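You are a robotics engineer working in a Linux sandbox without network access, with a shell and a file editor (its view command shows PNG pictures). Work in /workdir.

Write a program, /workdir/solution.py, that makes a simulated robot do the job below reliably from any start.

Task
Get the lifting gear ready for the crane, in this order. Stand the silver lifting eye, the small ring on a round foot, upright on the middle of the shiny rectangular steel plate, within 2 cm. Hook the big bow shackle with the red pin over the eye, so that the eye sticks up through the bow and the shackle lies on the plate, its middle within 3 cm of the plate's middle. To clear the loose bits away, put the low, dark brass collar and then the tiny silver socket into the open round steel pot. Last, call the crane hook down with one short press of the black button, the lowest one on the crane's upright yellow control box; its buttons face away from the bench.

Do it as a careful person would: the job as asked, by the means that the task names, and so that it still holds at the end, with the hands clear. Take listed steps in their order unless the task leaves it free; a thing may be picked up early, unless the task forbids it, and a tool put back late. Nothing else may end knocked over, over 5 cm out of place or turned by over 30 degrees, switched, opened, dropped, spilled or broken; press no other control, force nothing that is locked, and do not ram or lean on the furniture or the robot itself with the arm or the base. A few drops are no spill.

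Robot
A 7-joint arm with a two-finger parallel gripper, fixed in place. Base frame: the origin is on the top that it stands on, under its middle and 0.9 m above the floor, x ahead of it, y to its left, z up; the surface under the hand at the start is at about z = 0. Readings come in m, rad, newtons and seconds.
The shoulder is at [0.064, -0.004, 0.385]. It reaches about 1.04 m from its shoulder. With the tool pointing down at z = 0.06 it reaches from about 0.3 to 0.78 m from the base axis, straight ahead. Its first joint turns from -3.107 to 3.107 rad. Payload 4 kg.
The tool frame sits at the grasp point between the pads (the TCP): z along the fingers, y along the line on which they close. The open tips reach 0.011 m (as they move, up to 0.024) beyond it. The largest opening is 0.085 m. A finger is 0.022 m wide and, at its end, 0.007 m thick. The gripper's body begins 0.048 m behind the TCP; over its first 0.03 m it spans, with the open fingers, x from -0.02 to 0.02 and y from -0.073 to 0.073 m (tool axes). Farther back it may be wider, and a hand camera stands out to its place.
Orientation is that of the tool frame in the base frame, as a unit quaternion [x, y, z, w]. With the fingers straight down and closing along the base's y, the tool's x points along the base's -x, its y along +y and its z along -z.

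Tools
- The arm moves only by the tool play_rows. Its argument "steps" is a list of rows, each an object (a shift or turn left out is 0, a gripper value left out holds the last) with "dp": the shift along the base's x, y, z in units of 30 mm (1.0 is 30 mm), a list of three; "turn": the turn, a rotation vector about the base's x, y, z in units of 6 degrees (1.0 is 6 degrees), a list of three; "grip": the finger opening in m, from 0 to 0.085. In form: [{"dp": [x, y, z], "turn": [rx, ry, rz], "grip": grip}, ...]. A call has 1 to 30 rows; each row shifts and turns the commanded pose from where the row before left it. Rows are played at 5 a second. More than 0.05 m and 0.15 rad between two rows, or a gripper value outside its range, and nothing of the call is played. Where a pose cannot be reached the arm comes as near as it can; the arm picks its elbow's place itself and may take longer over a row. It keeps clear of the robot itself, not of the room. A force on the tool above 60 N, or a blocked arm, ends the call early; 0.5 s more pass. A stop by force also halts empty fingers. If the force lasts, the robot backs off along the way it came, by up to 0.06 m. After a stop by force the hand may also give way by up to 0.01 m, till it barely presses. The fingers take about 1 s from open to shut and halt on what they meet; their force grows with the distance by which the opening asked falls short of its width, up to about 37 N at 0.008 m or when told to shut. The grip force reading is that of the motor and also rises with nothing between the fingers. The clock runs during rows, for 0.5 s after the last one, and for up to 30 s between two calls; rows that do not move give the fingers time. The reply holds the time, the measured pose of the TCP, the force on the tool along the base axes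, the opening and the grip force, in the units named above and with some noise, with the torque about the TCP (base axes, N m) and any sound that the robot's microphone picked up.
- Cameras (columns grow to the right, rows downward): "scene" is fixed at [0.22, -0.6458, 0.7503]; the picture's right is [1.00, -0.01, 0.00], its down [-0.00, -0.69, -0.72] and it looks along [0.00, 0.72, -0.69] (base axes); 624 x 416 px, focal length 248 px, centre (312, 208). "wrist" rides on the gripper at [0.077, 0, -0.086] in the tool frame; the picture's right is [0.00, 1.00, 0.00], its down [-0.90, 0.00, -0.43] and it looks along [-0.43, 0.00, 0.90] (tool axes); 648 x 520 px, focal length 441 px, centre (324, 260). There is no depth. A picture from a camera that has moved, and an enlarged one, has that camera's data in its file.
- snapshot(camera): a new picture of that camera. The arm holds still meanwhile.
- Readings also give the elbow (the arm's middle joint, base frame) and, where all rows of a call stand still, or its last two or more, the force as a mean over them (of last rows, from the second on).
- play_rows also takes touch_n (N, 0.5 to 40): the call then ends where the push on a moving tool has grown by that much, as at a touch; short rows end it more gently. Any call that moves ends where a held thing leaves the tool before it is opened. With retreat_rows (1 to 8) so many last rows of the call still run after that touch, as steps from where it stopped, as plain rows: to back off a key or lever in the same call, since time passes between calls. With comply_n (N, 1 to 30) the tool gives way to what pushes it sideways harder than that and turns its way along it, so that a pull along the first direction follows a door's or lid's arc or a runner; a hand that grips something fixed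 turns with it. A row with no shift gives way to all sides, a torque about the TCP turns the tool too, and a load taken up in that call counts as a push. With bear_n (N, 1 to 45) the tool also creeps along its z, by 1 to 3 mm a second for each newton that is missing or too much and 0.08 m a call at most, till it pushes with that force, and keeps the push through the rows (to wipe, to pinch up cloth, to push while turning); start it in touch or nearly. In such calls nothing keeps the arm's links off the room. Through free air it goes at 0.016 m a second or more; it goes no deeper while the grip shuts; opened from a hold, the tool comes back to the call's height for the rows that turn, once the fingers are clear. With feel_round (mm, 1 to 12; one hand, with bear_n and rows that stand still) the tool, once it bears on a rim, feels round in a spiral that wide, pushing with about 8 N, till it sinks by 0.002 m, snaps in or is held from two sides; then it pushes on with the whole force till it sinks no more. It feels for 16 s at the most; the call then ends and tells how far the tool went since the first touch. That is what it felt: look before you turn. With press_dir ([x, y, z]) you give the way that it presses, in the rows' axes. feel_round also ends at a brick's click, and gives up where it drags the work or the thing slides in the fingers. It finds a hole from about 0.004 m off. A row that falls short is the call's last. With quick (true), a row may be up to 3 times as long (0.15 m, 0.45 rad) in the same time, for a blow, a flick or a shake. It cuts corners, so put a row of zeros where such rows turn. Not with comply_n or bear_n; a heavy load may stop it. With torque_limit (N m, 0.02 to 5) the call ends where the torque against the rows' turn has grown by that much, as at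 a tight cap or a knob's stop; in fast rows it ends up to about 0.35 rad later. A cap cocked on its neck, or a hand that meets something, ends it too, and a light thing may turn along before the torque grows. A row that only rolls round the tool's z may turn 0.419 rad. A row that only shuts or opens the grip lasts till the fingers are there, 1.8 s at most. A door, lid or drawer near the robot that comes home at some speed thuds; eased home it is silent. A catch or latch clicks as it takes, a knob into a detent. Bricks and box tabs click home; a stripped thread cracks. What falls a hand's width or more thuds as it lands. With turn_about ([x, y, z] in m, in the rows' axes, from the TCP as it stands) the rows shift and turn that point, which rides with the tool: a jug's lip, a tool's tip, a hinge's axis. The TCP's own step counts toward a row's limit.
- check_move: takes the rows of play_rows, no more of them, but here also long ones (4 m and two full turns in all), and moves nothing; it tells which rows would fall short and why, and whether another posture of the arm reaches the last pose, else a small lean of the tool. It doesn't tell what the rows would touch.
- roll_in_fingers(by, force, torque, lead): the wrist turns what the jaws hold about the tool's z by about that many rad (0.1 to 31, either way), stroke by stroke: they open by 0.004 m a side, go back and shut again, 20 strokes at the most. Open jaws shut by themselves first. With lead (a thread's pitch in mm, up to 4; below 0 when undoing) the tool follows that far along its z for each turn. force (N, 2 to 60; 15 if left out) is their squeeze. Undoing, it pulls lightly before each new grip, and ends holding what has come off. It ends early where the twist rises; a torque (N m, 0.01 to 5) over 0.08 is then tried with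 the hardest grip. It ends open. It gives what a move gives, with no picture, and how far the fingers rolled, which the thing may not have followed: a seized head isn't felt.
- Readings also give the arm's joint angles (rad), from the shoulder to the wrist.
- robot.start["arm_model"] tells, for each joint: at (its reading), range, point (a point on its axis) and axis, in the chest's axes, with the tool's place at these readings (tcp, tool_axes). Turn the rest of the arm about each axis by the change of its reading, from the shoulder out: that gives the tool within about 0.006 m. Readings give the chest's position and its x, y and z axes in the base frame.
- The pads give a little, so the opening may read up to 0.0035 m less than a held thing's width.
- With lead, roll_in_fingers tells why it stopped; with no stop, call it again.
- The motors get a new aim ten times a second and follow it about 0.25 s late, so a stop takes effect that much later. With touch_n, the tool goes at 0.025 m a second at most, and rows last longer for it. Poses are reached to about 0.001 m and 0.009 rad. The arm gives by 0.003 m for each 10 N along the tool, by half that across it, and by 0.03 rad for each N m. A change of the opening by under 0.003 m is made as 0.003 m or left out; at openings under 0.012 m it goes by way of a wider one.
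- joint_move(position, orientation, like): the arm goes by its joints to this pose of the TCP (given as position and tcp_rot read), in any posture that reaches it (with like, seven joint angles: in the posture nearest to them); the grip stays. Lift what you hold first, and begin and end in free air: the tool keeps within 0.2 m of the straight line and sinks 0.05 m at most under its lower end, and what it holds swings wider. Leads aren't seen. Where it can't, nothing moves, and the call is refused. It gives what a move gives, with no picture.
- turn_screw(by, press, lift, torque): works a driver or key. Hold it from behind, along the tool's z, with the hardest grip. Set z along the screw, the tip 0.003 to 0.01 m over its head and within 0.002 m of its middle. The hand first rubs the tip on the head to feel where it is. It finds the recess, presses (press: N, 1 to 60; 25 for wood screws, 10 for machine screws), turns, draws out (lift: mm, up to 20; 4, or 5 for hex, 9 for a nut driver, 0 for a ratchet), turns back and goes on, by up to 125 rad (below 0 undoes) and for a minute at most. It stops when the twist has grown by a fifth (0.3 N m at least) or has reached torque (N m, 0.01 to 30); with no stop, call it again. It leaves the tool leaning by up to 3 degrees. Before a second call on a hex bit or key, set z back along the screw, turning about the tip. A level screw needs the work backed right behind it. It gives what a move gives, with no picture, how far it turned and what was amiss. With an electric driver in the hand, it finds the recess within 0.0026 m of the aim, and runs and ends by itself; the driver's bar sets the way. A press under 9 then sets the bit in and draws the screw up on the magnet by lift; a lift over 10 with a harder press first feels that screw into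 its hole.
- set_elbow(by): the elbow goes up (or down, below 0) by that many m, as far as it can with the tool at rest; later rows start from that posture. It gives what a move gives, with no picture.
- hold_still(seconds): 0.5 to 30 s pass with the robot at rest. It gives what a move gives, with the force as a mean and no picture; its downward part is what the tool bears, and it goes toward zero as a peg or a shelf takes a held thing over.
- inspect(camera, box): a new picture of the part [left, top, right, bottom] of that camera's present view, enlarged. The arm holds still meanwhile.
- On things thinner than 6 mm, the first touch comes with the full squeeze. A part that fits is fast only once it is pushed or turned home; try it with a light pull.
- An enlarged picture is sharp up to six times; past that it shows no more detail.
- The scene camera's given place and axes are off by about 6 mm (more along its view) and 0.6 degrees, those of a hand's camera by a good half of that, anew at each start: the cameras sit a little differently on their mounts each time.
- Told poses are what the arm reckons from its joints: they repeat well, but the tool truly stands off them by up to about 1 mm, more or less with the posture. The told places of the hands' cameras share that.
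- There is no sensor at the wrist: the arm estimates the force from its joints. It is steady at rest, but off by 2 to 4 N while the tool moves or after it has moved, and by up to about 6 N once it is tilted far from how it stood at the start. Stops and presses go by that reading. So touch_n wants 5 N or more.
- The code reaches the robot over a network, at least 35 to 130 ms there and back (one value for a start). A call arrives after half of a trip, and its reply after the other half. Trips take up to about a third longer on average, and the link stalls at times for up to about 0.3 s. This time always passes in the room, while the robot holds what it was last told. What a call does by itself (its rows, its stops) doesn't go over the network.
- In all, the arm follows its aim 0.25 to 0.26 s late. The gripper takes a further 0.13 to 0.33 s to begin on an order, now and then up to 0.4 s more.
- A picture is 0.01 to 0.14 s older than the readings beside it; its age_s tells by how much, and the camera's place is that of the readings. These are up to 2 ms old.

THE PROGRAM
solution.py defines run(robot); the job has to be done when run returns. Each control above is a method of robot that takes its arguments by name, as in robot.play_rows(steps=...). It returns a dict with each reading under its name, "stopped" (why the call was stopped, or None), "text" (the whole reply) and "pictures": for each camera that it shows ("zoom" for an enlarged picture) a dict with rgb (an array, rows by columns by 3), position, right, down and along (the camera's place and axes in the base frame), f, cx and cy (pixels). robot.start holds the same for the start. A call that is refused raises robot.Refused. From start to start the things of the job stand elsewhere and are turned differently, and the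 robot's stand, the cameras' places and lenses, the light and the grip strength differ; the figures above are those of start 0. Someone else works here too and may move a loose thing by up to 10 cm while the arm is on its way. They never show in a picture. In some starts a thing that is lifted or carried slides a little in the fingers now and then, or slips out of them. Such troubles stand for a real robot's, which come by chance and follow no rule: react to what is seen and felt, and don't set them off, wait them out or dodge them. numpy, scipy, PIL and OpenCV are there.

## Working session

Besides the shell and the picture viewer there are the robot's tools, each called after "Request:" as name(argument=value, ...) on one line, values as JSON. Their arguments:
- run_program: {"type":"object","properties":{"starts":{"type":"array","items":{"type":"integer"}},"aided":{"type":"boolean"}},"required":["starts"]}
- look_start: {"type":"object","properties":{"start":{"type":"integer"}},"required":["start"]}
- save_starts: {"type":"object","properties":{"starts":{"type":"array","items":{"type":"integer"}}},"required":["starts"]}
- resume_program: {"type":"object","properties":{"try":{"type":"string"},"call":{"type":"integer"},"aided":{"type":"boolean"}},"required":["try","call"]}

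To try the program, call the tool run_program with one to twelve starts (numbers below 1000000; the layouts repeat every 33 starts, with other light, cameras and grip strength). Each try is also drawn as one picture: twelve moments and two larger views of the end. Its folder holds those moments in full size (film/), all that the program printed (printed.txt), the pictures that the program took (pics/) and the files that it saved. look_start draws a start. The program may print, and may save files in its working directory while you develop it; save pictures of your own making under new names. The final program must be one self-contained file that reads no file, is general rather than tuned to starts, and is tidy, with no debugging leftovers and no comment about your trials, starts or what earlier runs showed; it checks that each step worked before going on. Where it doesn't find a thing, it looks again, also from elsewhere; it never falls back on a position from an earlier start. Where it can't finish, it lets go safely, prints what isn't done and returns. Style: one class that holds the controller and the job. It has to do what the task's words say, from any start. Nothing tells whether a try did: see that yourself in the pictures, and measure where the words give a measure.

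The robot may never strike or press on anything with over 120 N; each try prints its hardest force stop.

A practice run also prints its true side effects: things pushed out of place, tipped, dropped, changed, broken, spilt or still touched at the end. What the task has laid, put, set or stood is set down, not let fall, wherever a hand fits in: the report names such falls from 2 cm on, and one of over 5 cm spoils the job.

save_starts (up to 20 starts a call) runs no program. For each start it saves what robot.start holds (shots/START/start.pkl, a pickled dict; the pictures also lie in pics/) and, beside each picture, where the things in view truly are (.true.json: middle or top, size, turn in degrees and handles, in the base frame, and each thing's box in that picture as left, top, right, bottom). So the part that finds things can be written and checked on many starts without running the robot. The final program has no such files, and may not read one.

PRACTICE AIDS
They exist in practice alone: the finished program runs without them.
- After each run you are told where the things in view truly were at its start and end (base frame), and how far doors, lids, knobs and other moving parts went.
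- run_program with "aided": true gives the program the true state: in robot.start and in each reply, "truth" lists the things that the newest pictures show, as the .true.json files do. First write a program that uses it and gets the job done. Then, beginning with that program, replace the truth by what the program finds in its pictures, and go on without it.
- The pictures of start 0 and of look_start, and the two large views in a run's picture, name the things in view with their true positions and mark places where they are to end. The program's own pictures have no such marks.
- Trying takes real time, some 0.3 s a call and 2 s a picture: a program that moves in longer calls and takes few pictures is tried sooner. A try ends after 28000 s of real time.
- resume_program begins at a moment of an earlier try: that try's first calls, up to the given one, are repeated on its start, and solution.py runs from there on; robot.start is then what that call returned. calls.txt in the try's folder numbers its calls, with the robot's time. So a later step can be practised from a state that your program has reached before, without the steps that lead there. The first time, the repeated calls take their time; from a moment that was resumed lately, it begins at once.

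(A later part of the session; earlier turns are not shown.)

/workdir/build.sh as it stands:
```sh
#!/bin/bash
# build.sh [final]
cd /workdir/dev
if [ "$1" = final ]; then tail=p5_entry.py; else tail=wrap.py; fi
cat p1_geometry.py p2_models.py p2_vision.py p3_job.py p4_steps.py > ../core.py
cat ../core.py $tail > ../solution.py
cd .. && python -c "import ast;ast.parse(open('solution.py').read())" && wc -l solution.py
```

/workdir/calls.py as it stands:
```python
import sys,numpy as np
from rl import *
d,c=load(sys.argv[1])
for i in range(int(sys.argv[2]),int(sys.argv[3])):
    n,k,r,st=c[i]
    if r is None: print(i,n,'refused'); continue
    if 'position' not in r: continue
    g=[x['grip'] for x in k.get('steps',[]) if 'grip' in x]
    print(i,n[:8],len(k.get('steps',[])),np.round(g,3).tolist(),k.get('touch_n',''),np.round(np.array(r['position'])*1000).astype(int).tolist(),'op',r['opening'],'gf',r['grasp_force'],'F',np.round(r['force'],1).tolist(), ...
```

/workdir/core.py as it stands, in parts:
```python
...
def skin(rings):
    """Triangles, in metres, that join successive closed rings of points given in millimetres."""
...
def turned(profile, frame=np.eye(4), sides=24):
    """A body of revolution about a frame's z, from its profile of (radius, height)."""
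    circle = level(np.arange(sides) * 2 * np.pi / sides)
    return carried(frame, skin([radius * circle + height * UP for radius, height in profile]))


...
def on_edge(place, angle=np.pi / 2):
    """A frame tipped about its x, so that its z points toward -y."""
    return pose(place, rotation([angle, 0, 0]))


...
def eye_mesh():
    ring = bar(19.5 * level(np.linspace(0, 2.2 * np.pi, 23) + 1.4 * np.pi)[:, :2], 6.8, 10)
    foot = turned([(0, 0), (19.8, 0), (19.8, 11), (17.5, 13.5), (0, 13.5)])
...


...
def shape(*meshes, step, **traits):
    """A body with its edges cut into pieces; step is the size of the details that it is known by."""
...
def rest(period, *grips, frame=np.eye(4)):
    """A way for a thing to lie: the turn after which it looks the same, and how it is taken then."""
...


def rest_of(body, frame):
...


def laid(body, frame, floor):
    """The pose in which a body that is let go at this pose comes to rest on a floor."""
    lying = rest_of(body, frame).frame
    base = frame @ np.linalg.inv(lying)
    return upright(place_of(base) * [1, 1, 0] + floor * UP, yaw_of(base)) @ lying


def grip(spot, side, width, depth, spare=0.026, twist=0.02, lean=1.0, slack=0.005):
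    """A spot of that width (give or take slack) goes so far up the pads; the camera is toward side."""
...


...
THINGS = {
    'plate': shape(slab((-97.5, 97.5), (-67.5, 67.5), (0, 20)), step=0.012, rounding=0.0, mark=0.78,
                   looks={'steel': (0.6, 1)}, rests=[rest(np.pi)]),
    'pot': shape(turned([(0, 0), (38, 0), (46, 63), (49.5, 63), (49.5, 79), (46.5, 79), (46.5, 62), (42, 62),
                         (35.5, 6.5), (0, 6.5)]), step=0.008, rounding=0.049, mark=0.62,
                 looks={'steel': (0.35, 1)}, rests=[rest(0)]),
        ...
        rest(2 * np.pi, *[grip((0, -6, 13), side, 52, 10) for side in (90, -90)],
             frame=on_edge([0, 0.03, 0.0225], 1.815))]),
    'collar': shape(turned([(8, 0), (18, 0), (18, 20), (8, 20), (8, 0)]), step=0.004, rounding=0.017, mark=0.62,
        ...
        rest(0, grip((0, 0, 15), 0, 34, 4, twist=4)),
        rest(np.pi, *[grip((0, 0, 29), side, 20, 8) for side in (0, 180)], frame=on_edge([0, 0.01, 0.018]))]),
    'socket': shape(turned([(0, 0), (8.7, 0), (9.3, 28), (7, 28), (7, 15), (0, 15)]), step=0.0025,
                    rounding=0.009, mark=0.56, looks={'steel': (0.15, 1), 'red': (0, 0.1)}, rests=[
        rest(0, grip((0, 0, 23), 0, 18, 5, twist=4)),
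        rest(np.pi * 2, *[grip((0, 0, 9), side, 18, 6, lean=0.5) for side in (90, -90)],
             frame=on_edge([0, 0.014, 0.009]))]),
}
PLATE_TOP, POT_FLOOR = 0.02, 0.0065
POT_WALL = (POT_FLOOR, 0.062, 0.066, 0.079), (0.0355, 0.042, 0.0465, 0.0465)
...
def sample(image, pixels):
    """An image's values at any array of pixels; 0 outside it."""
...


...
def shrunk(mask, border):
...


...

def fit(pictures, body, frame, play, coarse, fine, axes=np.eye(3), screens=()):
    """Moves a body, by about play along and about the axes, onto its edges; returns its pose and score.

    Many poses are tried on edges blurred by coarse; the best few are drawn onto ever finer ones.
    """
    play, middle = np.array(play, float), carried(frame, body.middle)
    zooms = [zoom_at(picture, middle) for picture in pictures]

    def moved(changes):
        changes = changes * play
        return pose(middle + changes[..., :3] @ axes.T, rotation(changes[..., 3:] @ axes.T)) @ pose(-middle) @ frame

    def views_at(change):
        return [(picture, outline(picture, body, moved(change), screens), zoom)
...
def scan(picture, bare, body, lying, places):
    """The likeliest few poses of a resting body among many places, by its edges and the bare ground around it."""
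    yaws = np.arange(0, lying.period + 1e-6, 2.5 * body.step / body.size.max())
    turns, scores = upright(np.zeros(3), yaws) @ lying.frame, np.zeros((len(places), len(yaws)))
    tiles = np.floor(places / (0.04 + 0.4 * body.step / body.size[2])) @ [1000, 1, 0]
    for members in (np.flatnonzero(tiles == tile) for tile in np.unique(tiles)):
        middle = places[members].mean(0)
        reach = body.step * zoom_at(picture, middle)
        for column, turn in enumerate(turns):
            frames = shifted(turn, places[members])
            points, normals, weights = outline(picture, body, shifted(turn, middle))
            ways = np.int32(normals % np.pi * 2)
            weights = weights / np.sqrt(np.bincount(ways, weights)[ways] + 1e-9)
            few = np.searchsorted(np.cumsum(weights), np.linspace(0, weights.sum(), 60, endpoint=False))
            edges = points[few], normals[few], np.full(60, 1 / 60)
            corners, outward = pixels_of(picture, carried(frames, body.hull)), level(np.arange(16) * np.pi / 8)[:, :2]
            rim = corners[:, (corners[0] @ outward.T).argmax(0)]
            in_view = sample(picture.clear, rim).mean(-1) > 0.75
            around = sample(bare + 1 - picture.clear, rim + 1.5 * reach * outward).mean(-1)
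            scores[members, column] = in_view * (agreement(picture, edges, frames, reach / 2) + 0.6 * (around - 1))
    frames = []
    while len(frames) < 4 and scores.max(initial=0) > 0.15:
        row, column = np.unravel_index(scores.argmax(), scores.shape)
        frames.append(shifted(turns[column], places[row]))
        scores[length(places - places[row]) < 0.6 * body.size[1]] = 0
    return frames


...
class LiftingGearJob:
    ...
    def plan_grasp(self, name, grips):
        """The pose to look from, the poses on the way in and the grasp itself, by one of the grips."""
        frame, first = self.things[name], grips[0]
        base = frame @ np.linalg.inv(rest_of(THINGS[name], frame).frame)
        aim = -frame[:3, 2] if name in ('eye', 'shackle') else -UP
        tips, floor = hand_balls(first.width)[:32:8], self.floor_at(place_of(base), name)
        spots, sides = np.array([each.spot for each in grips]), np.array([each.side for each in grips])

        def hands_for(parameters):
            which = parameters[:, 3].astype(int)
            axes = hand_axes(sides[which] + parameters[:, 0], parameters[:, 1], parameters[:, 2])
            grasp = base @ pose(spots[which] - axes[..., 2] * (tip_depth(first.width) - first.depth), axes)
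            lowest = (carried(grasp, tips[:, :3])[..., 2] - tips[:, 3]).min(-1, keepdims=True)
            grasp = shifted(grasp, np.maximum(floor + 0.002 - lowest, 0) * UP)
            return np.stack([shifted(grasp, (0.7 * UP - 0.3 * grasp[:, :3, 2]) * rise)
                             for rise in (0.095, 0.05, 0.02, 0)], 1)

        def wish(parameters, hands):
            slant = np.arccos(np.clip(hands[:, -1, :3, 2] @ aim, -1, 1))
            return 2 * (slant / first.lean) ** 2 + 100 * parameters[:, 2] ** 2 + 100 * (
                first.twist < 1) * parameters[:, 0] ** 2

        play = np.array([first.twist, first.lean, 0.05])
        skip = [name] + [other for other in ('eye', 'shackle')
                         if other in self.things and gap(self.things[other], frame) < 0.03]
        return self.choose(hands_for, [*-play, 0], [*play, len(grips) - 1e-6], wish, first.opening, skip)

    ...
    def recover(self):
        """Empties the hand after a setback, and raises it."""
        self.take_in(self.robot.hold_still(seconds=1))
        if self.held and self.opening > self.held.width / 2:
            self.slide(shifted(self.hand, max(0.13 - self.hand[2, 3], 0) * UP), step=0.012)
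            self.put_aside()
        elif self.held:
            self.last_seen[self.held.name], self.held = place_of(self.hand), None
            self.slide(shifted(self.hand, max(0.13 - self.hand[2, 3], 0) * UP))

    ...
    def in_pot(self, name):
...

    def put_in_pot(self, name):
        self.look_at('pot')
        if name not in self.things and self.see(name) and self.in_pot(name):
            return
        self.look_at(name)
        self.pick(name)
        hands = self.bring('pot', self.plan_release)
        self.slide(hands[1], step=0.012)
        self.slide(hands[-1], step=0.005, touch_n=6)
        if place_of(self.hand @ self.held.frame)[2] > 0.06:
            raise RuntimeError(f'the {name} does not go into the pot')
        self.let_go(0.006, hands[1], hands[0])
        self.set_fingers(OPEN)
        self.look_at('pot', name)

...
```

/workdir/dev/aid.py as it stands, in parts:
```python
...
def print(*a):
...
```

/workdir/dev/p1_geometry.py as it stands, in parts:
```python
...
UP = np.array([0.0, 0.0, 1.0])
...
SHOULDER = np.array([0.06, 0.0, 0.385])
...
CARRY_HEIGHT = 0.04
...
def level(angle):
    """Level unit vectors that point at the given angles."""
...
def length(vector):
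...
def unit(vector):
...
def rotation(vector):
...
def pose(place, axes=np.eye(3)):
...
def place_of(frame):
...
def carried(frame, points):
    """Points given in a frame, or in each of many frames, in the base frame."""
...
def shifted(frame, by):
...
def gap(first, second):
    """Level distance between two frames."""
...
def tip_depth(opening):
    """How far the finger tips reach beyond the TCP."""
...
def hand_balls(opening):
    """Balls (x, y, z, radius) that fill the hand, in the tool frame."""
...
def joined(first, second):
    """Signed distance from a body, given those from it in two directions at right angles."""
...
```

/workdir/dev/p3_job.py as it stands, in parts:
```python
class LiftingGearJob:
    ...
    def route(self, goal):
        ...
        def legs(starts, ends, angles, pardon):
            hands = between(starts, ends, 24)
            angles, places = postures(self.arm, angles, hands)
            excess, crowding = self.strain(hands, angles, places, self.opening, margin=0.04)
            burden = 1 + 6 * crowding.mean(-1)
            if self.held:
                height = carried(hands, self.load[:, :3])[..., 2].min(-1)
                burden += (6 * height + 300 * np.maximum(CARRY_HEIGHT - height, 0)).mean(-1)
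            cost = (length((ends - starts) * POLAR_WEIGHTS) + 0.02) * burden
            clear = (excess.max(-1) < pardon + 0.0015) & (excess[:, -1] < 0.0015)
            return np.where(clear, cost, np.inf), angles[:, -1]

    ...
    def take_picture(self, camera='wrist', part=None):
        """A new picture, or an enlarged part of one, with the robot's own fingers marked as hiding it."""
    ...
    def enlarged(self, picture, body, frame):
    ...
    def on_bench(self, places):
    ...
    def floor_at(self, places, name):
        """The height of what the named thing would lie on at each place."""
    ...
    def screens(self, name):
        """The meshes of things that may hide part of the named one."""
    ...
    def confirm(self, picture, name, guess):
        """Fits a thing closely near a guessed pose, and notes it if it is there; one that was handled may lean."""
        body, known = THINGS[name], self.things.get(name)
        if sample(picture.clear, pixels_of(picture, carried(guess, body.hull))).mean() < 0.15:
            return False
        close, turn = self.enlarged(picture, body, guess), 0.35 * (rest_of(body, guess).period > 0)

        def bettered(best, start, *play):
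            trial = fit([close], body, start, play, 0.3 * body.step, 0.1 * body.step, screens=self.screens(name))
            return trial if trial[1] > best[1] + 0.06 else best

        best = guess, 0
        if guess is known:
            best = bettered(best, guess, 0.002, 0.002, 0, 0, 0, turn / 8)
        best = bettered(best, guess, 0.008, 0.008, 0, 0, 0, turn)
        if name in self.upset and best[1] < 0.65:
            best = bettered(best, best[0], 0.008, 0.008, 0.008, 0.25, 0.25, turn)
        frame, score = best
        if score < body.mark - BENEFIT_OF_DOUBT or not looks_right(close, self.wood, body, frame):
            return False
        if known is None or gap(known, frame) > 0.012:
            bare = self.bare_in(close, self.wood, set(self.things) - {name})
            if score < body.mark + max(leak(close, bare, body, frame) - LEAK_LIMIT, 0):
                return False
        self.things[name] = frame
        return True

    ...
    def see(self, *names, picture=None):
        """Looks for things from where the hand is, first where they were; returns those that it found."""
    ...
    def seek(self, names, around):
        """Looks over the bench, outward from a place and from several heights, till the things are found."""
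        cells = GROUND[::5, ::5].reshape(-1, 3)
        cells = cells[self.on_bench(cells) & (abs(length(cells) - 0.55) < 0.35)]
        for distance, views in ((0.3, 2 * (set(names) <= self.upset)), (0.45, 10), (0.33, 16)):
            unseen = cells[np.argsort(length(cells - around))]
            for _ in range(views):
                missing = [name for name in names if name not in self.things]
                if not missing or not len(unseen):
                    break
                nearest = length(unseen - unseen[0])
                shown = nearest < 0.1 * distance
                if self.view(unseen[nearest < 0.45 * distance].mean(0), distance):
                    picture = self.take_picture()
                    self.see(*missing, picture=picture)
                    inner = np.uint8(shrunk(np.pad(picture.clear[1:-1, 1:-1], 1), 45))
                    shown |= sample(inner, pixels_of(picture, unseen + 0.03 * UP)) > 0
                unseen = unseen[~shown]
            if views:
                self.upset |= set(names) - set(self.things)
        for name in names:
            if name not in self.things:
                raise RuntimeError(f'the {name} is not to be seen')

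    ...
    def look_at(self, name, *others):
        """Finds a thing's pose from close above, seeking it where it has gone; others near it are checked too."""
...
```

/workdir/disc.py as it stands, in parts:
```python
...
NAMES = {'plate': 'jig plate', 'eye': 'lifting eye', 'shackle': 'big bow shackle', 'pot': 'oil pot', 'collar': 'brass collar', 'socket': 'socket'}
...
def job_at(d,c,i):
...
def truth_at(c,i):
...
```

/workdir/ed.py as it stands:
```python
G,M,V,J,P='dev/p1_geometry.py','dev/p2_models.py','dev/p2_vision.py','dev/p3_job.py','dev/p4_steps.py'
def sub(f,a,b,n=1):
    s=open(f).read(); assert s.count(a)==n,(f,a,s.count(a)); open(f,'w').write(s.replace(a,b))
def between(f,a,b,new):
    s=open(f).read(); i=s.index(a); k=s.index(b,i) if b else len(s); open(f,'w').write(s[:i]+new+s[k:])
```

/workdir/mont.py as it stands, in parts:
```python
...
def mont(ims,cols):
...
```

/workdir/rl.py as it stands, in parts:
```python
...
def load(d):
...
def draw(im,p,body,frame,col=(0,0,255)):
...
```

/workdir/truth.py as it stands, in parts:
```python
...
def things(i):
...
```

```bash
cd /workdir && export OMP_NUM_THREADS=1 OPENBLAS_NUM_THREADS=1 && python calls.py 020_start122 122 131 | cut -c1-220; cat > /tmp/pot.py <<'EOF'
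import sys; sys.path.insert(0,'/workdir')
from disc import *
from scipy.spatial.transform import Rotation as R
np.set_printoptions(suppress=True,linewidth=200,precision=1)
for d in sorted(sum([glob.glob(f'runs/{a}*') for a in sys.argv[1:]],[])):
    d,c=load(d)
    for i,(n,k,r,st) in enumerate(c):
        if n=='play_rows' and k.get('touch_n')==6 and st['held']:
            get=lambda rng:next((np.array(t['centre']) for x in rng for t in (c[x][2] or {}).get('truth') or [] if t['name']=='oil pot'),None)
            p0=get(range(i-1,0,-1)); p1=get(range(i+4,len(c)))
            h=S.pose(r['position'],R.from_quat(r['tcp_rot']).as_matrix()); nm=st['held']['name']
            pot=S.place_of(st['things']['pot'])
            out=[]
            for balls in (S.hand_balls(st['opening']+0.006),np.column_stack([S.carried(st['held']['frame'],S.THINGS[nm].hull),np.zeros(len(S.THINGS[nm].hull))])):
                pts=S.carried(h,balls[:,:3])-pot; wall=np.interp(pts[:,2],*S.POT_WALL)-S.length(pts[:,:2]); rm=S.joined(wall,pts[:,2]-0.079)-balls[:,3]; a=rm.argmin()
                out.append('%.1f (ball %d at %s)'%(1000*rm[a],a%8 if a<32 else a,1000*pts[a]*1))
            print(d[9:],nm,'moved',1000*(p1-p0)[:2],'est err',1000*(pot-p0)[:2],'room',*out,'stop' if r['stopped'] else '')
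EOF
python /tmp/pot.py 020; python rl.py 020_start100 58 70 82 97 106 126
```

```text
122 play_row 17 []  [817, -326, 188] op 0.0192 gf 37.1 F [2.5, -3.5, -2.0]  
125 play_row 5 []  [816, -325, 129] op 0.0192 gf 36.5 F [2.2, -5.2, -2.7]  
126 play_row 15 [] 6 [850, -344, 69] op 0.0192 gf 37.2 F [2.7, -3.2, -1.0]  
127 play_row 1 [0.025]  [850, -343, 69] op 0.0253 gf 0.1 F [2.8, -3.3, -1.2]  
128 play_row 8 []  [816, -325, 188] op 0.0253 gf 0.0 F [1.9, -3.8, -2.4]  
129 play_row 1 [0.085]  [816, -325, 188] op 0.0851 gf 0.0 F [2.2, -3.9, -2.3]  
130 play_row 4 []  [800, -314, 198] op 0.0851 gf 0.0 F [2.5, -3.7, -1.0]  
start100 collar moved [0. 0.] est err [2.2 1.5] room 2.6 (ball 1 at [ 12.7 -30.3  56.8]) 4.6 (ball 1 at [ 30.7 -16.1  38.8]) 
start100 socket moved [0. 0.] est err [3.4 2.3] room 5.3 (ball 1 at [-14.3 -26.8  59.4]) 13.2 (ball 7 at [  5.6 -24.4  29.4]) stop
start105 collar moved [ 1. -4.] est err [0.5 0.2] room 3.3 (ball 3 at [ 7.1 35.1 82.7]) 5.2 (ball 2 at [ 26.9 -22.8  48.3]) 
start105 socket moved [0. 0.] est err [ 0.2 -0.1] room 2.8 (ball 5 at [15.9 37.8 86.4]) 10.4 (ball 5 at [ -4.  -27.   25.4]) 
start114 collar moved [0. 0.] est err [ 0.7 -2.5] room 3.0 (ball 1 at [25.2 19.7 53.7]) 5.2 (ball 7 at [32.6 -5.4 29.7]) 
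start114 socket moved [0. 0.] est err [ 0.2 -3.2] room 4.9 (ball 1 at [10.8 28.8 59.4]) 15.1 (ball 1 at [ 0.8 22.8 27.3]) stop
start116 collar moved [ 0. -1.] est err [ 0.5 -1.9] room 3.6 (ball 4 at [ 14.2 -44.6  88.6]) 8.7 (ball 1 at [-29.3  -5.7  32.4]) 
start116 socket moved [ 1. -2.] est err [-0.4 -2.8] room 2.9 (ball 4 at [ 13.5 -36.2  83.2]) 5.7 (ball 5 at [29.9  9.8 20.7]) 
start117 collar moved [ 3. -2.] est err [ 0.9 -0.9] room 2.0 (ball 1 at [23.9 23.4 58. ]) 4.2 (ball 1 at [34.9 -3.7 38.9]) 
start117 socket moved [-1. -2.] est err [-1.  -1.4] room 3.0 (ball 4 at [-19.5  41.9  88. ]) 11.2 (ball 5 at [ 4.5 25.5 20.2]) 
start121 collar moved [1. 1.] est err [-0.   0.4] room 3.0 (ball 4 at [-5.9 37.3 81. ]) 5.4 (ball 4 at [ 14.5 -30.1  35.6]) 
start121 socket moved [0. 0.] est err [0.3 0.1] room 6.4 (ball 4 at [-7.1 34.9 84.9]) 4.8 (ball 5 at [ 31.6 -12.6  34.8]) stop
start122 collar moved [ 7. -6.] est err [ 0.1 -0.2] room 2.8 (ball 3 at [-0.9 36.7 83.4]) 6.6 (ball 3 at [33.4 -7.4 52.4]) 
start122 socket moved [1. 0.] est err [ 1.  -0.7] room 2.5 (ball 4 at [-35.2 -32.4  87.5]) 4.5 (ball 5 at [ 24.7 -24.4  38. ]) 
start123 collar moved [2. 0.] est err [1.9 0.1] room 3.2 (ball 1 at [16.7 27.2 54.6]) 4.5 (ball 0 at [33.9  3.9 32.6]) 
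start123 socket moved [0. 1.] est err [1.8 0.3] room 3.5 (ball 4 at [  0.2 -39.8  85.7]) 14.0 (ball 7 at [-17.6 -14.9  20.4]) 
start124 collar moved [0. 0.] est err [ 1.6 -0.8] room 2.8 (ball 4 at [  5.1 -46.9  87.8]) 6.5 (ball 4 at [32.2  4.  35.4]) 
start125 collar moved [0. 0.] est err [0.2 1.1] room 2.6 (ball 1 at [ 24.5 -21.4  54.5]) 4.3 (ball 4 at [ -4.8 -33.7  31. ]) 
start125 socket moved [0. 0.] est err [-1.8  0.9] room 6.6 (ball 1 at [28.9 -4.9 61.5]) 16.4 (ball 7 at [ 14.7 -16.3  31.4]) stop
start128 collar moved [0. 0.] est err [ 0.3 -0.9] room 2.2 (ball 4 at [ 33.9 -27.5  86.7]) 5.2 (ball 1 at [-23.  -23.8  29.6]) 
start128 socket moved [1. 0.] est err [0.2 1. ] room 2.5 (ball 1 at [25.9 18.6 48.5]) 10.1 (ball 5 at [20.8 16.5 16. ]) 
start131 collar moved [0. 1.] est err [-1.   0.7] room 3.2 (ball 4 at [ 44.7 -16.5  88.2]) 6.3 (ball 6 at [ 3.3 32.6 37.2]) 
start131 socket moved [1. 0.] est err [ 0.7 -0.3] room 5.2 (ball 3 at [-25.7 -22.8  84.3]) 21.6 (ball 7 at [ -4.4 -15.6  26.5]) 
```

View /workdir/view/m.png

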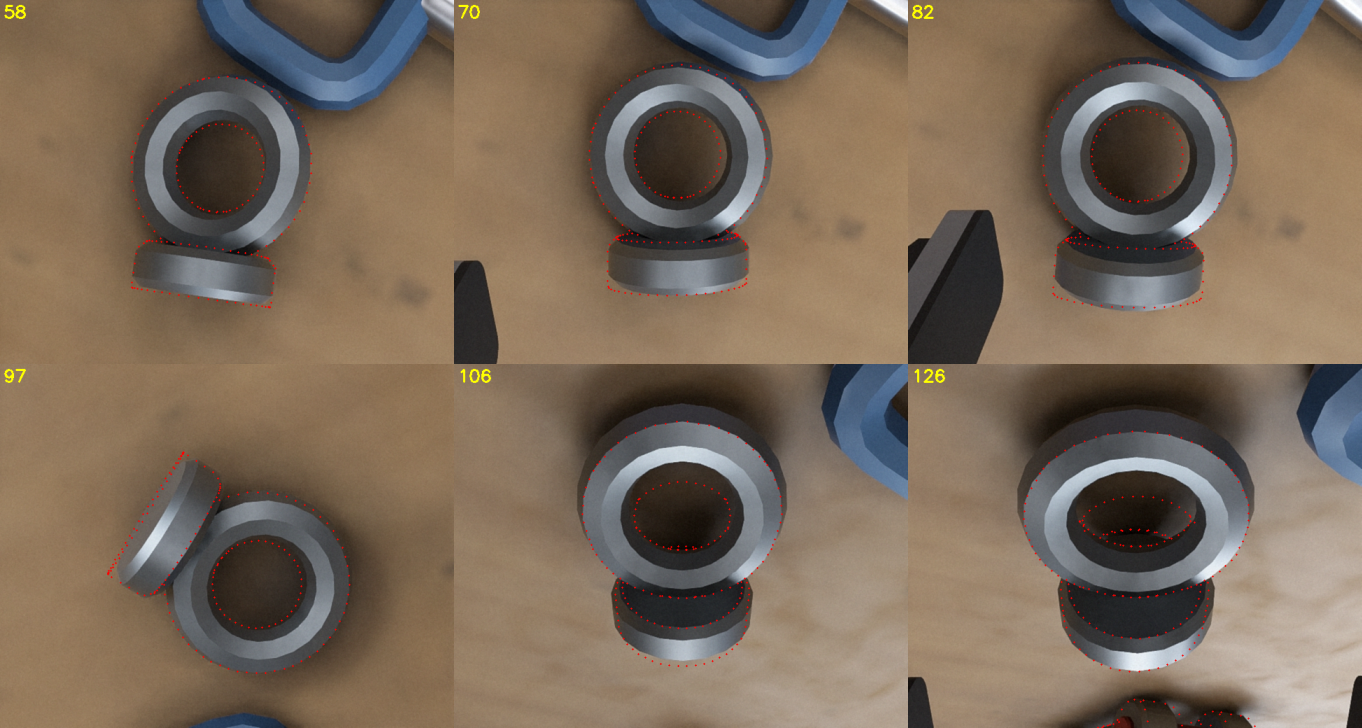

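```bash
cd /workdir && export OMP_NUM_THREADS=1 OPENBLAS_NUM_THREADS=1 && cat > /tmp/e3.py <<'EOF'
import sys; sys.path.insert(0,'/workdir')
from ed import *
sub(V,"in_view = sample(picture.clear, rim).mean(-1) > 0.75","in_view = sample(picture.clear, rim).mean(-1) > 0.65")
sub(J,"""                    inner = np.uint8(shrunk(np.pad(picture.clear[1:-1, 1:-1], 1), 45))
""","""                    border = max(0.4 * THINGS[name].size.max() for name in missing) * picture.focus / distance
                    inner = np.uint8(shrunk(np.pad(picture.clear[1:-1, 1:-1], 1), max(border, 45)))
""")
sub(V,"""    Many poses are tried on edges blurred by coarse; the best few are drawn onto ever finer ones.
""","""    Many poses are tried on edges blurred by coarse; the best few are drawn onto ever finer ones.
    A grounded body keeps its lowest point at the same height.
""")
sub(V,"axes=np.eye(3), screens=()):\n    \"\"\"Moves","axes=np.eye(3), screens=(), grounded=False):\n    \"\"\"Moves")
sub(V,"""        return pose(middle + changes[..., :3] @ axes.T, rotation(changes[..., 3:] @ axes.T)) @ pose(-middle) @ frame
""","""        frames = pose(middle + changes[..., :3] @ axes.T, rotation(changes[..., 3:] @ axes.T)) @ pose(-middle) @ frame
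        return shifted(frames, (bottom(body, frame) - bottom(body, frames))[..., None] * UP) if grounded else frames
""")
sub(M,"def laid(body","""def bottom(body, frame):
    return carried(frame, body.hull)[..., 2].min(-1)


def laid(body""")
between(J,"        close, turn = self.enlarged(picture, body, guess)","        frame, score = best\n","""        close, flat = self.enlarged(picture, body, guess), laid(body, guess, self.floor_at(place_of(guess), name))
        turn, spin = 0.35 * (rest_of(body, guess).period > 0), 0.25 * (body.rests[0].period > 0)

        def bettered(best, start, play, axes=np.eye(3)):
            trial = fit([close], body, start, play, 0.3 * body.step, 0.1 * body.step, axes, self.screens(name), True)
            return trial if trial[1] > best[1] + 0.06 else best

        best = flat, 0
        if guess is known:
            best = bettered(best, flat, (0.002, 0.002, 0, 0, 0, turn / 8))
        best = bettered(best, flat, (0.008, 0.008, 0, 0, 0, turn))
        if name in self.upset and best[1] < body.mark:
            start = shifted(guess, (bottom(body, flat) - bottom(body, guess)) * UP)
            best = bettered(best, start, (0.008, 0.008, 0.008, 0.25, 0.25, spin), start[:3, :3])
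""")
EOF
python /tmp/e3.py && ./build.sh && cat > /tmp/eye.py <<'EOF'
import sys,re; sys.path.insert(0,'/workdir')
from disc import *
import pickle
np.set_printoptions(suppress=True,linewidth=200,precision=2)
items=[]
for d in sorted(glob.glob('runs/01[5-8]*')+glob.glob('runs/020*')):
    if not os.path.exists(d+'/log.pkl'): continue
    d,c=load(d); n=0
    for l in open(d+'/notes.txt'):
        m=re.match(r' *(\d+) .*confirm eye True.*tilt (\d+)/(\d+)',l)
        if not m: continue
        i=int(m.group(1)); tilt=int(m.group(3))
        if c[i][0]!='inspect' or c[i][3]['held']: continue
        if tilt<50:
            n+=1
            if n not in (2,4): continue
        j=job_at(d,c,i); p=j.take_picture(part=[1]); f=c[i+1][3]['things'].get('eye')
        T=truth_at(c,i)['lifting eye']
        if f is None: continue
        p.fields={}
        items.append((d[5:],i,p,f,T,j.screens('eye')))
print(len(items),[(a,b,T['tilt']) for a,b,_,_,T,_ in items if T['tilt']>50])
pickle.dump(items,open('/tmp/eye.pkl','wb'))
EOF
python /tmp/eye.py
```

```text
1568 solution.py
99 [('017_start14', 312, 127), ('017_start14', 315, 127), ('017_start14', 319, 127), ('017_start14', 323, 127), ('017_start14', 327, 127), ('017_start14', 344, 104), ('017_start14', 348, 104), ('017_start14', 358, 104), ('017_start14', 362, 104), ('017_start14', 366, 104), ('017_start14', 370, 104), ('018_start4', 52, 104), ('018_start4', 55, 104), ('018_start4', 59, 104), ('018_start4', 63, 104), ('020_start100', 55, 96), ('020_start100', 58, 96), ('020_start100', 62, 96), ('020_start100', 66, 96), ('020_start100', 70, 96), ('020_start100', 74, 96), ('020_start100', 78, 96), ('020_start100', 82, 96), ('020_start100', 97, 104), ('020_start100', 102, 104), ('020_start100', 106, 104), ('020_start100', 110, 104), ('020_start100',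 114, 104), ('020_start100', 118, 104), ('020_start100', 122, 104), ('020_start100', 126, 104)]
```

```bash
cd /workdir && export OMP_NUM_THREADS=1 OPENBLAS_NUM_THREADS=1 && cat > /tmp/eye2.py <<'EOF'
import sys; sys.path.insert(0,'/workdir')
from disc import *
import pickle
np.set_printoptions(suppress=True,linewidth=200,precision=2)
items=pickle.load(open('/tmp/eye.pkl','rb'))
def bar(path,radius,sides,ph):
    path=np.column_stack([path,np.zeros(len(path))]); left=np.cross(S.UP,S.unit(np.gradient(path,axis=0))); a=(np.arange(sides)[:,None]+ph)*2*np.pi/sides
    return S.skin([m+radius*(np.cos(a)*s+np.sin(a)*S.UP) for m,s in zip(path,left)])
def model(R=19.5,r=6.8,sides=10,ph=0,h=37,Rf=19.8,Hf=13.5,ch=2.4,cb=0.01):
    ring=bar(R*S.level(np.linspace(0,2.2*np.pi,23)+1.4*np.pi)[:,:2],r,sides,ph)
    foot=S.turned([(0,0),(Rf-cb,0),(Rf,cb),(Rf,Hf-ch),(Rf-ch,Hf),(0,Hf)] if cb>0.1 else [(0,0),(Rf,0),(Rf,Hf-ch),(Rf-ch,Hf),(0,Hf)])
    return S.shape(np.concatenate([foot,S.carried(S.on_edge([0,0,h/1000]),ring)]),step=0.004,rests=S.THINGS['eye'].rests)
up=[x for x in items if x[4]['tilt']<5][::4]; ly=[x for x in items if 100<x[4]['tilt']<110][::2]
def ev(**k):
    b=model(**k); out=[]
    for grp in (up,ly):
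        sc=[];er=[]
        for d,i,p,f,T,scr in grp:
            S.RANDOM=np.random.default_rng(0)
            flat=S.laid(b,f,0.02*(T['centre'][2]>0.045)); flat=S.shifted(flat,(0.02*(T['centre'][2]>0.045)-S.bottom(b,flat))*S.UP)
            g,s=S.fit([p],b,flat,(0.006,0.006,0,0,0,0.2),0.0012,0.0004,screens=scr); sc.append(s); er.append(S.length((S.carried(g,[0,0,0.031])-T['centre'])[:2]))
        out.append('%.3f (min %.2f) err %.1f/%.1f'%(np.mean(sc),min(sc),1000*np.mean(er),1000*max(er)))
    print(k,*out,flush=True)
if __name__=='__main__':
    for a in sys.argv[1:]: ev(**eval('dict(%s)'%a))
EOF
(python /tmp/eye2.py "" "cb=2.4" "cb=2.4,sides=8" "cb=2.4,sides=8,ph=0.5" "cb=2.4,sides=8,r=7.2" > /tmp/a.txt & python /tmp/eye2.py "cb=2.4,sides=8,r=6.4"  "cb=2.4,sides=8,R=20" "cb=2.4,sides=8,h=36" "cb=2.4,sides=8,h=38" "cb=2.4,sides=8,Rf=20.4" > /tmp/b.txt; wait; cat /tmp/a.txt /tmp/b.txt)
```

```text
{} 0.822 (min 0.79) err 1.5/2.5 0.599 (min 0.52) err 1.5/2.4
{'cb': 2.4} 0.823 (min 0.79) err 1.5/2.5 0.624 (min 0.54) err 1.3/2.4
{'cb': 2.4, 'sides': 8} 0.819 (min 0.79) err 1.5/2.5 0.681 (min 0.57) err 1.5/2.1
{'cb': 2.4, 'sides': 8, 'ph': 0.5} 0.553 (min 0.46) err 1.5/2.6 0.466 (min 0.41) err 1.3/3.6
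{'cb': 2.4, 'sides': 8, 'r': 7.2} 0.710 (min 0.66) err 1.5/2.6 0.631 (min 0.55) err 1.5/2.2
{'cb': 2.4, 'sides': 8, 'r': 6.4} 0.833 (min 0.81) err 1.5/2.5 0.683 (min 0.57) err 1.5/1.9
{'cb': 2.4, 'sides': 8, 'R': 20} 0.798 (min 0.77) err 1.5/2.5 0.770 (min 0.67) err 1.5/2.1
{'cb': 2.4, 'sides': 8, 'h': 36} 0.823 (min 0.80) err 1.5/2.5 0.694 (min 0.64) err 1.6/2.7
{'cb': 2.4, 'sides': 8, 'h': 38} 0.812 (min 0.79) err 1.5/2.5 0.638 (min 0.54) err 1.9/2.9
{'cb': 2.4, 'sides': 8, 'Rf': 20.4} 0.784 (min 0.73) err 1.5/2.5 0.664 (min 0.56) err 1.6/2.4
```

```bash
cd /workdir && export OMP_NUM_THREADS=1 OPENBLAS_NUM_THREADS=1 && B="cb=2.4,sides=8"; (python /tmp/eye2.py "$B,R=20,r=6.5" "$B,R=20,r=6.5,h=36.3" "$B,R=20.3,r=6.5,h=36.3" "$B,R=20,r=6.5,h=35.5" "$B,R=20,r=6.5,h=36.3,Hf=13" "$B,R=20,r=6.2,h=36.3" > /tmp/a.txt & python /tmp/eye2.py "$B,R=20,r=6.5,h=36.3,Hf=14" "$B,R=20,r=6.5,h=36.3,Hf=12" "$B,R=20,r=6.5,h=36.3,Rf=19.5" "$B,R=20,r=6.5,h=36.3,ch=2" "cb=1.8,sides=8,R=20,r=6.5,h=36.3" "$B,R=20,r=6.5,h=36.3,Rf=20" > /tmp/b.txt; wait; cat /tmp/a.txt /tmp/b.txt)
```

```text
{'cb': 2.4, 'sides': 8, 'R': 20, 'r': 6.5} 0.832 (min 0.81) err 1.5/2.5 0.796 (min 0.70) err 1.5/2.0
{'cb': 2.4, 'sides': 8, 'R': 20, 'r': 6.5, 'h': 36.3} 0.834 (min 0.82) err 1.5/2.5 0.810 (min 0.76) err 1.5/2.2
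{'cb': 2.4, 'sides': 8, 'R': 20.3, 'r': 6.5, 'h': 36.3} 0.824 (min 0.81) err 1.5/2.5 0.789 (min 0.74) err 1.4/2.1
{'cb': 2.4, 'sides': 8, 'R': 20, 'r': 6.5, 'h': 35.5} 0.836 (min 0.82) err 1.5/2.5 0.791 (min 0.77) err 1.7/2.9
{'cb': 2.4, 'sides': 8, 'R': 20, 'r': 6.5, 'h': 36.3, 'Hf': 13} 0.832 (min 0.82) err 1.5/2.5 0.833 (min 0.78) err 1.4/2.2
{'cb': 2.4, 'sides': 8, 'R': 20, 'r': 6.2, 'h': 36.3} 0.805 (min 0.78) err 1.5/2.5 0.793 (min 0.75) err 1.5/2.3
{'cb': 2.4, 'sides': 8, 'R': 20, 'r': 6.5, 'h': 36.3, 'Hf': 14} 0.835 (min 0.82) err 1.5/2.5 0.792 (min 0.75) err 1.5/2.2
{'cb': 2.4, 'sides': 8, 'R': 20, 'r': 6.5, 'h': 36.3, 'Hf': 12} 0.828 (min 0.81) err 1.5/2.5 0.839 (min 0.80) err 1.4/2.0
{'cb': 2.4, 'sides': 8, 'R': 20, 'r': 6.5, 'h': 36.3, 'Rf': 19.5} 0.802 (min 0.78) err 1.5/2.5 0.799 (min 0.76) err 1.4/2.0
{'cb': 2.4, 'sides': 8, 'R': 20, 'r': 6.5, 'h': 36.3, 'ch': 2} 0.827 (min 0.81) err 1.5/2.5 0.804 (min 0.75) err 1.5/2.3
{'cb': 1.8, 'sides': 8, 'R': 20, 'r': 6.5, 'h': 36.3} 0.834 (min 0.82) err 1.5/2.5 0.789 (min 0.72) err 1.5/2.2
{'cb': 2.4, 'sides': 8, 'R': 20, 'r': 6.5, 'h': 36.3, 'Rf': 20} 0.835 (min 0.81) err 1.5/2.5 0.810 (min 0.76) err 1.5/2.4
```

```bash
cd /workdir && export OMP_NUM_THREADS=1 OPENBLAS_NUM_THREADS=1 && python - <<'EOF'
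from ed import *
between(M,"def eye_mesh():","def box_mesh","""def eye_mesh():
    ring = bar(20 * level(np.linspace(0, 2.2 * np.pi, 23) + 1.4 * np.pi)[:, :2], 6.5, 8)
    foot = turned([(0, 0), (17.6, 0), (20, 2.4), (20, 10.1), (17.6, 12.5), (0, 12.5)])
    return np.concatenate([foot, carried(on_edge([0, 0, 0.0362]), ring)])


""")
EOF
./build.sh; sed -e "s/confirm eye True/confirm socket True/; s/get('eye')/get('socket')/; s/'lifting eye'/'socket'/; s/screens('eye')/screens('socket')/; s#/tmp/eye.pkl#/tmp/sock.pkl#; s/if n not in (2,4)/if n not in (1,2,3,4)/" /tmp/eye.py > /tmp/sock.py; python /tmp/sock.py; python - <<'EOF'
import pickle,numpy as np,cv2,core as S
from rl import *
for n,b in S.THINGS.items(): print(n,[round(1000*float(S.bottom(b,r.frame)),1) for r in b.rests])
it=pickle.load(open('/tmp/sock.pkl','rb'))
up=[x for x in it if x[4]['tilt']<3 and x[4]['centre'][2]<0.0145 and x[2].focus/x[2].place[2]>9000]; ly=[x for x in it if x[4]['tilt']>80 and x[4]['centre'][2]<0.011]
print(len(up),len(ly))
ims=[]
for d,i,p,f,T,scr in up[::max(1,len(up)//8)][:8]+ly[::max(1,len(ly)//4)][:4]:
    im=np.uint8(np.clip(np.exp(p.logs)-12,0,255))[:,:,::-1].copy(); draw(im,p,S.THINGS['socket'],f); ims.append(cv2.resize(im,None,fx=0.55,fy=0.55,interpolation=cv2.INTER_AREA))
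cv2.imwrite('view/m.png',mont(ims,4))
EOF
```

```text
1568 solution.py
174 [('016_start1', 162, 90), ('016_start2', 224, 52), ('016_start3', 173, 90), ('017_start4', 527, 90), ('017_start5', 140, 90), ('018_start0', 169, 90), ('018_start14', 173, 90), ('018_start30', 143, 90), ('018_start4', 209, 90), ('020_start100', 254, 51), ('020_start114', 150, 90), ('020_start124', 145, 90), ('020_start124', 148, 90), ('020_start124', 156, 90), ('020_start124', 164, 90), ('020_start124', 172, 90), ('020_start124', 180, 90), ('020_start124', 188, 90), ('020_start124', 196, 90), ('020_start124', 204, 90), ('020_start124', 212, 90), ('020_start124', 220, 90), ('020_start124', 228, 90), ('020_start124', 236, 90), ('020_start124', 244, 90), ('020_start124', 252, 90), ('020_start124', 260, 90), ('020_start124', 268, 90), ('020_start124', 276, 90), ('020_start124', 284, 90), ('020_start124', 292, 90), ('020_start124', 300, 90), ('020_start124', 308, 90), ('020_start124', 316, 90), ('020_start124', 324, 90), ('020_start124', 332, 90), ('020_start124', 340, 90), ('020_start124', 348, 90), ('020_start124', 356, 90), ('020_start124', 364, 90), ('020_start124', 372, 90), ('020_start124', 380, 90), ('020_start124', 388, 90), ('020_start124', 396, 90), ('020_start124', 404, 90), ('020_start124', 412, 90), ('020_start124', 420, 90), ('020_start124', 428, 90), ('020_start125', 145, 89), ('020_start131', 176, 90)]
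plate [0.0]
pot [0.0]
shackle [-1.6]
eye [0.0, 0.7]
collar [0.0, 0.0]
socket [0.0, -0.3]
85 37
```

View /workdir/view/m.png

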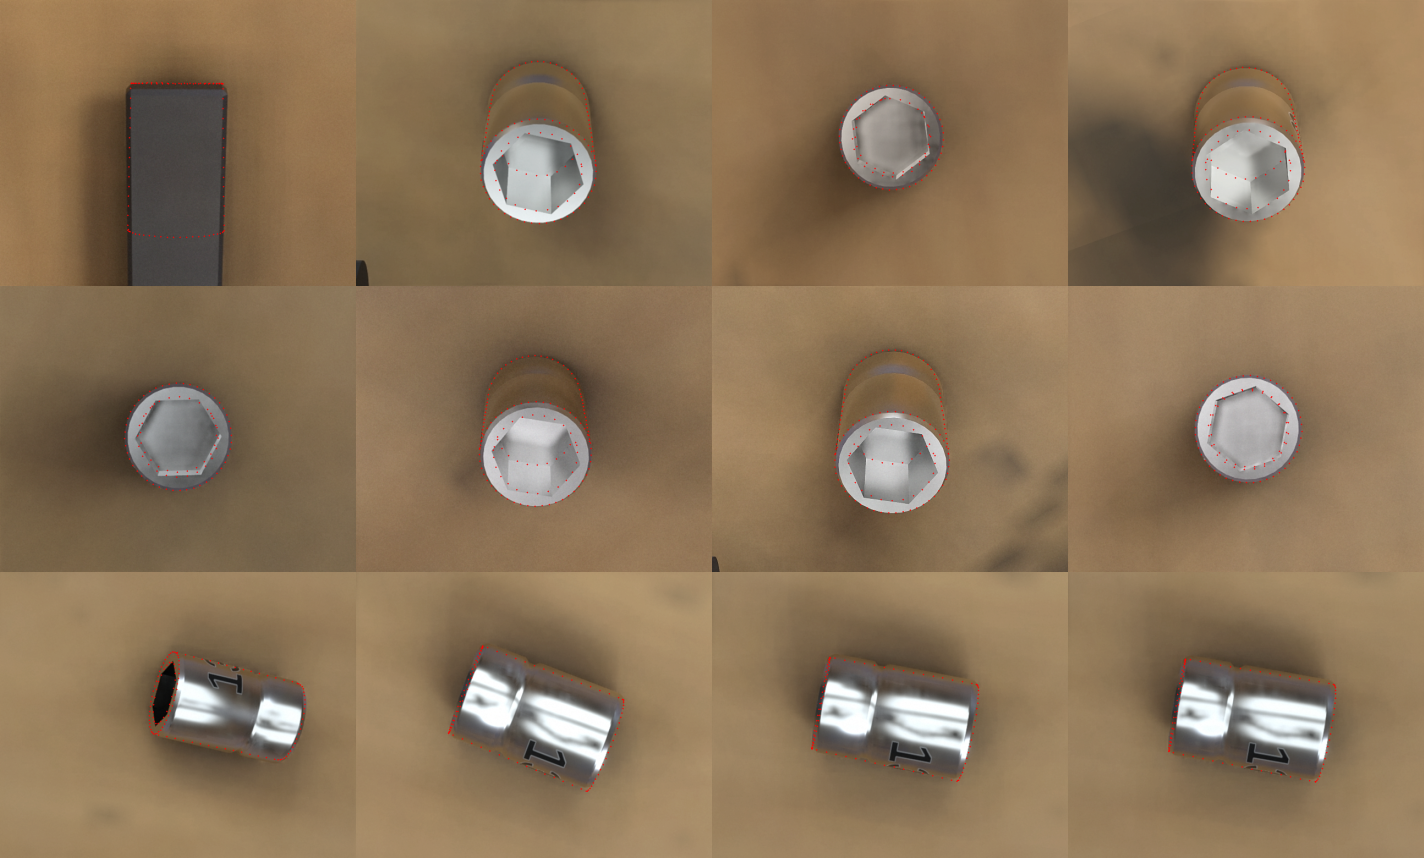

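```bash
cd /workdir && export OMP_NUM_THREADS=1 OPENBLAS_NUM_THREADS=1 && python - <<'EOF'
from ed import *
sub(M,"frame=on_edge([0, 0.03, 0.0225], 1.815)","frame=on_edge([0, 0.03, 0.022], 1.815)")
sub(M,"""        rest(np.pi, *[grip((0, 0, 29), side, 20, 8) for side in (0, 180)], frame=on_edge([0, 0.01, 0.018]))]),
""","""        rest(np.pi, *[grip((0, 0, 29), side, 20, 8) for side in (0, 180)],
             *[grip((0, 0, 18), side, 35, 6, spare=0.013) for side in (90, -90)], frame=on_edge([0, 0.01, 0.018]))]),
""")
sub(M,"""        rest(np.pi * 2, *[grip((0, 0, 9), side, 18, 6, lean=0.5) for side in (90, -90)],
             frame=on_edge([0, 0.014, 0.009]))]),
""","""        rest(2 * np.pi, *[grip((0, 0, 9), side, 18, 6, lean=0.7) for side in (90, -90)],
             *[grip((0, 0, 9), side, 28, 6, spare=0.016) for side in (0, 180)], frame=on_edge([0, 0.014, 0.009]))]),
""")
sub(P,"""        spots, sides = np.array([each.spot for each in grips]), np.array([each.side for each in grips])
""","""        spots, sides, depths, widths = (np.array([getattr(each, trait) for each in grips])
                                        for trait in ('spot', 'side', 'depth', 'width'))
""")
sub(P,"axes[..., 2] * (tip_depth(first.width) - first.depth), axes)","axes[..., 2] * (tip_depth(widths) - depths)[which, None], axes)")
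sub(P,"""            return 2 * (slant / first.lean) ** 2 + 100 * parameters[:, 2] ** 2 + 100 * (
                first.twist < 1) * parameters[:, 0] ** 2
""","""            askew = parameters[:, 2] ** 2 + (first.twist < 1) * parameters[:, 0] ** 2
            return 2 * (slant / first.lean) ** 2 + 100 * askew + 40 * widths[parameters[:, 3].astype(int)]
""")
sub(P,"""            self.last_seen[self.held.name], self.held = place_of(self.hand), None
""","""            self.last_seen[self.held.name], self.held = place_of(self.hand @ self.held.frame), None
""")
sub(P,"""    def put_in_pot(self, name):
        self.look_at('pot')
        if name not in self.things and self.see(name) and self.in_pot(name):
            return
""","""    def trace(self, name):
        \"\"\"Finds a lost bit; one that slipped over the pot's mouth and is nowhere else has fallen into the pot.\"\"\"
        place, pot = self.last_seen.get(name, SHOULDER), self.things['pot']
        try:
            self.see(name)
            self.seek([name], place)
        except RuntimeError:
            if gap(pose(place), pot) > POT_WALL[1][-1]:
                raise
            self.things[name] = shifted(pot, POT_FLOOR * UP)

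    def put_in_pot(self, name):
        self.look_at('pot')
        if name not in self.things:
            return self.trace(name)
""")
sub(J,"""                burden += (6 * height + 300 * np.maximum(CARRY_HEIGHT - height, 0)).mean(-1)
""","""                over_floor = ~self.on_bench(place_of(hands))
                burden += (6 * height + 300 * np.maximum(CARRY_HEIGHT - height, 0) + 10 * over_floor).mean(-1)
""")
EOF
./build.sh && cat > /tmp/re.py <<'EOF'
"""Re-runs every logged confirm with the present code and compares."""
import sys,re; sys.path.insert(0,'/workdir')
from disc import *
from collections import defaultdict
st=defaultdict(list)
for d in sorted(sum([glob.glob(f'runs/{a}*') for a in sys.argv[1:]],[])):
    d,c=load(d); upset=set(); seen=0
    for l in open(d+'/notes.txt'):
        m=re.match(r' *(\d+) \S+ \S+ +(?:load|SETBACK the) (\w+)',l)
        if m: upset.add(m.group(2))
        m=re.match(r' *(\d+) .*confirm (\w+) True.*tilt (\d+)/(\d+)',l)
        if not m: continue
        i=int(m.group(1)); n=m.group(2)
        if n not in upset or c[i][0]!='inspect' or (i>160 and '020_start124' in d): continue
        j=job_at(d,c,i); j.upset=upset; p=j.take_picture(part=[1]); j.enlarged=lambda *a:p
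        T=truth_at(c,i)[NAMES[n]]; k=j.things.get(n); b=S.THINGS[n]
        after=c[i+1][3]['things'].get(n)
        if after is None: continue
        g=k if k is not None and S.gap(k,after)<0.012 and 'leak' not in l else S.laid(b,after,0)
        ok=j.confirm(p,n,g); f=j.things.get(n)
        h={'plate': 0.01, 'eye': 0.031, 'shackle': 0.014, 'pot': 0.04, 'collar': 0.01, 'socket': 0.014}[n]
        e=lambda f:np.round(1000*(S.carried(f,[0,0,h])-T['centre'])).astype(int).tolist(); t=lambda f:int(np.degrees(np.arccos(min(1,f[2,2]))))
        if not ok or max(map(abs,e(f)))>4 or abs(t(f)-T['tilt'])>8: print(d[5:],i,n,ok,ok and (e(f),t(f)),'was',e(after),t(after),'true',T['tilt'],T['centre'][2],flush=True)
        st[n].append(bool(ok))
print({n:(sum(v),len(v)) for n,v in st.items()})
EOF
(python /tmp/re.py 020 > /tmp/a.txt 2>&1 & python /tmp/re.py 017 018 > /tmp/b.txt 2>&1; wait; cat /tmp/a.txt /tmp/b.txt)
```

```text
1582 solution.py
Traceback (most recent call last):
  File "/tmp/re.py", line 2, in <module>
    import sys,re; sys.path.insert(0,'/workdir')
  File "/tmp/re.py", line 3, in <module>
    from disc import *
  File "/workdir/disc.py", line 3, in <module>
    from rl import *
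  File "/workdir/rl.py", line 2, in <module>
    import pickle,glob,numpy as np,cv2,os
AttributeError: module 're' has no attribute 'match' (consider renaming '/tmp/re.py' since it has the same name as the standard library module named 're' and prevents importing that standard library module)
Traceback (most recent call last):
  File "/tmp/re.py", line 2, in <module>
    import sys,re; sys.path.insert(0,'/workdir')
  File "/tmp/re.py", line 3, in <module>
    from disc import *
  File "/workdir/disc.py", line 3, in <module>
    from rl import *
  File "/workdir/rl.py", line 2, in <module>
    import pickle,glob,numpy as np,cv2,os
AttributeError: module 're' has no attribute 'match' (consider renaming '/tmp/re.py' since it has the same name as the standard library module named 're' and prevents importing that standard library module)
```

```bash
cd /workdir && export OMP_NUM_THREADS=1 OPENBLAS_NUM_THREADS=1 && mv /tmp/re.py reconf.py && rm -rf /tmp/__pycache__; (python reconf.py 020 > /tmp/a.txt 2>&1 & python reconf.py 017 018 > /tmp/b.txt 2>&1; wait; cat /tmp/a.txt /tmp/b.txt)
```

```text
020_start100 197 collar True ([2, 1, 0], 0) was [2, 1, 0] 0 true 180 0.01
020_start100 200 collar True ([3, 1, 0], 0) was [3, 1, 0] 0 true 180 0.01
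020_start100 204 collar True ([2, 1, 0], 0) was [2, 1, 0] 0 true 180 0.01
020_start100 208 collar True ([2, 2, 0], 0) was [2, 2, 0] 0 true 180 0.01
020_start100 222 collar True ([2, 1, 1], 0) was [2, 1, 1] 0 true 180 0.016
020_start100 254 socket False False was [4, 6, -17] 89 true 51 0.033
020_start105 163 socket True ([-1, -2, -16], 18) was [-2, -5, -21] 9 true 23 0.038
020_start121 194 socket True ([4, 4, 1], 12) was [5, 1, -12] 7 true 3 0.021
020_start122 133 socket True ([7, -9, -17], 7) was [6, -8, -14] 7 true 17 0.039
020_start128 106 plate False False was [3, 1, 0] 0 true 0 0.01
020_start128 136 plate False False was [3, 1, 0] 0 true 0 0.01
020_start128 202 plate False False was [1, 2, 0] 0 true 0 0.01
{'eye': (83, 83), 'shackle': (22, 22), 'collar': (31, 31), 'socket': (11, 12), 'plate': (0, 3)}
017_start14 312 eye False False was [4, -2, -12] 125 true 127 0.024
017_start14 315 eye False False was [0, -3, -12] 125 true 127 0.024
017_start14 319 eye False False was [0, -2, 0] 137 true 127 0.024
017_start14 323 eye False False was [0, -2, 0] 137 true 127 0.024
017_start14 327 eye False False was [0, -2, 0] 137 true 127 0.024
017_start20 157 socket True ([0, -1, -20], 0) was [0, -1, -20] 0 true 0 0.04
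017_start27 136 socket True ([1, -7, -19], 0) was [1, -7, -19] 0 true 13 0.039
018_start14 173 socket False False was [1, -1, 2] 89 true 90 0.014
018_start4 149 collar True ([1, 2, 0], 0) was [1, 2, 0] 0 true 180 0.01
018_start4 152 collar True ([0, 1, 0], 0) was [0, 1, 0] 0 true 180 0.01
018_start4 156 collar True ([0, 2, 0], 0) was [0, 2, 0] 0 true 180 0.01
018_start4 160 collar True ([0, 2, 0], 0) was [0, 2, 0] 0 true 180 0.01
018_start4 175 collar True ([1, 2, 1], 0) was [1, 2, 1] 0 true 180 0.016
{'eye': (78, 83), 'shackle': (26, 26), 'collar': (55, 55), 'socket': (10, 11)}
```

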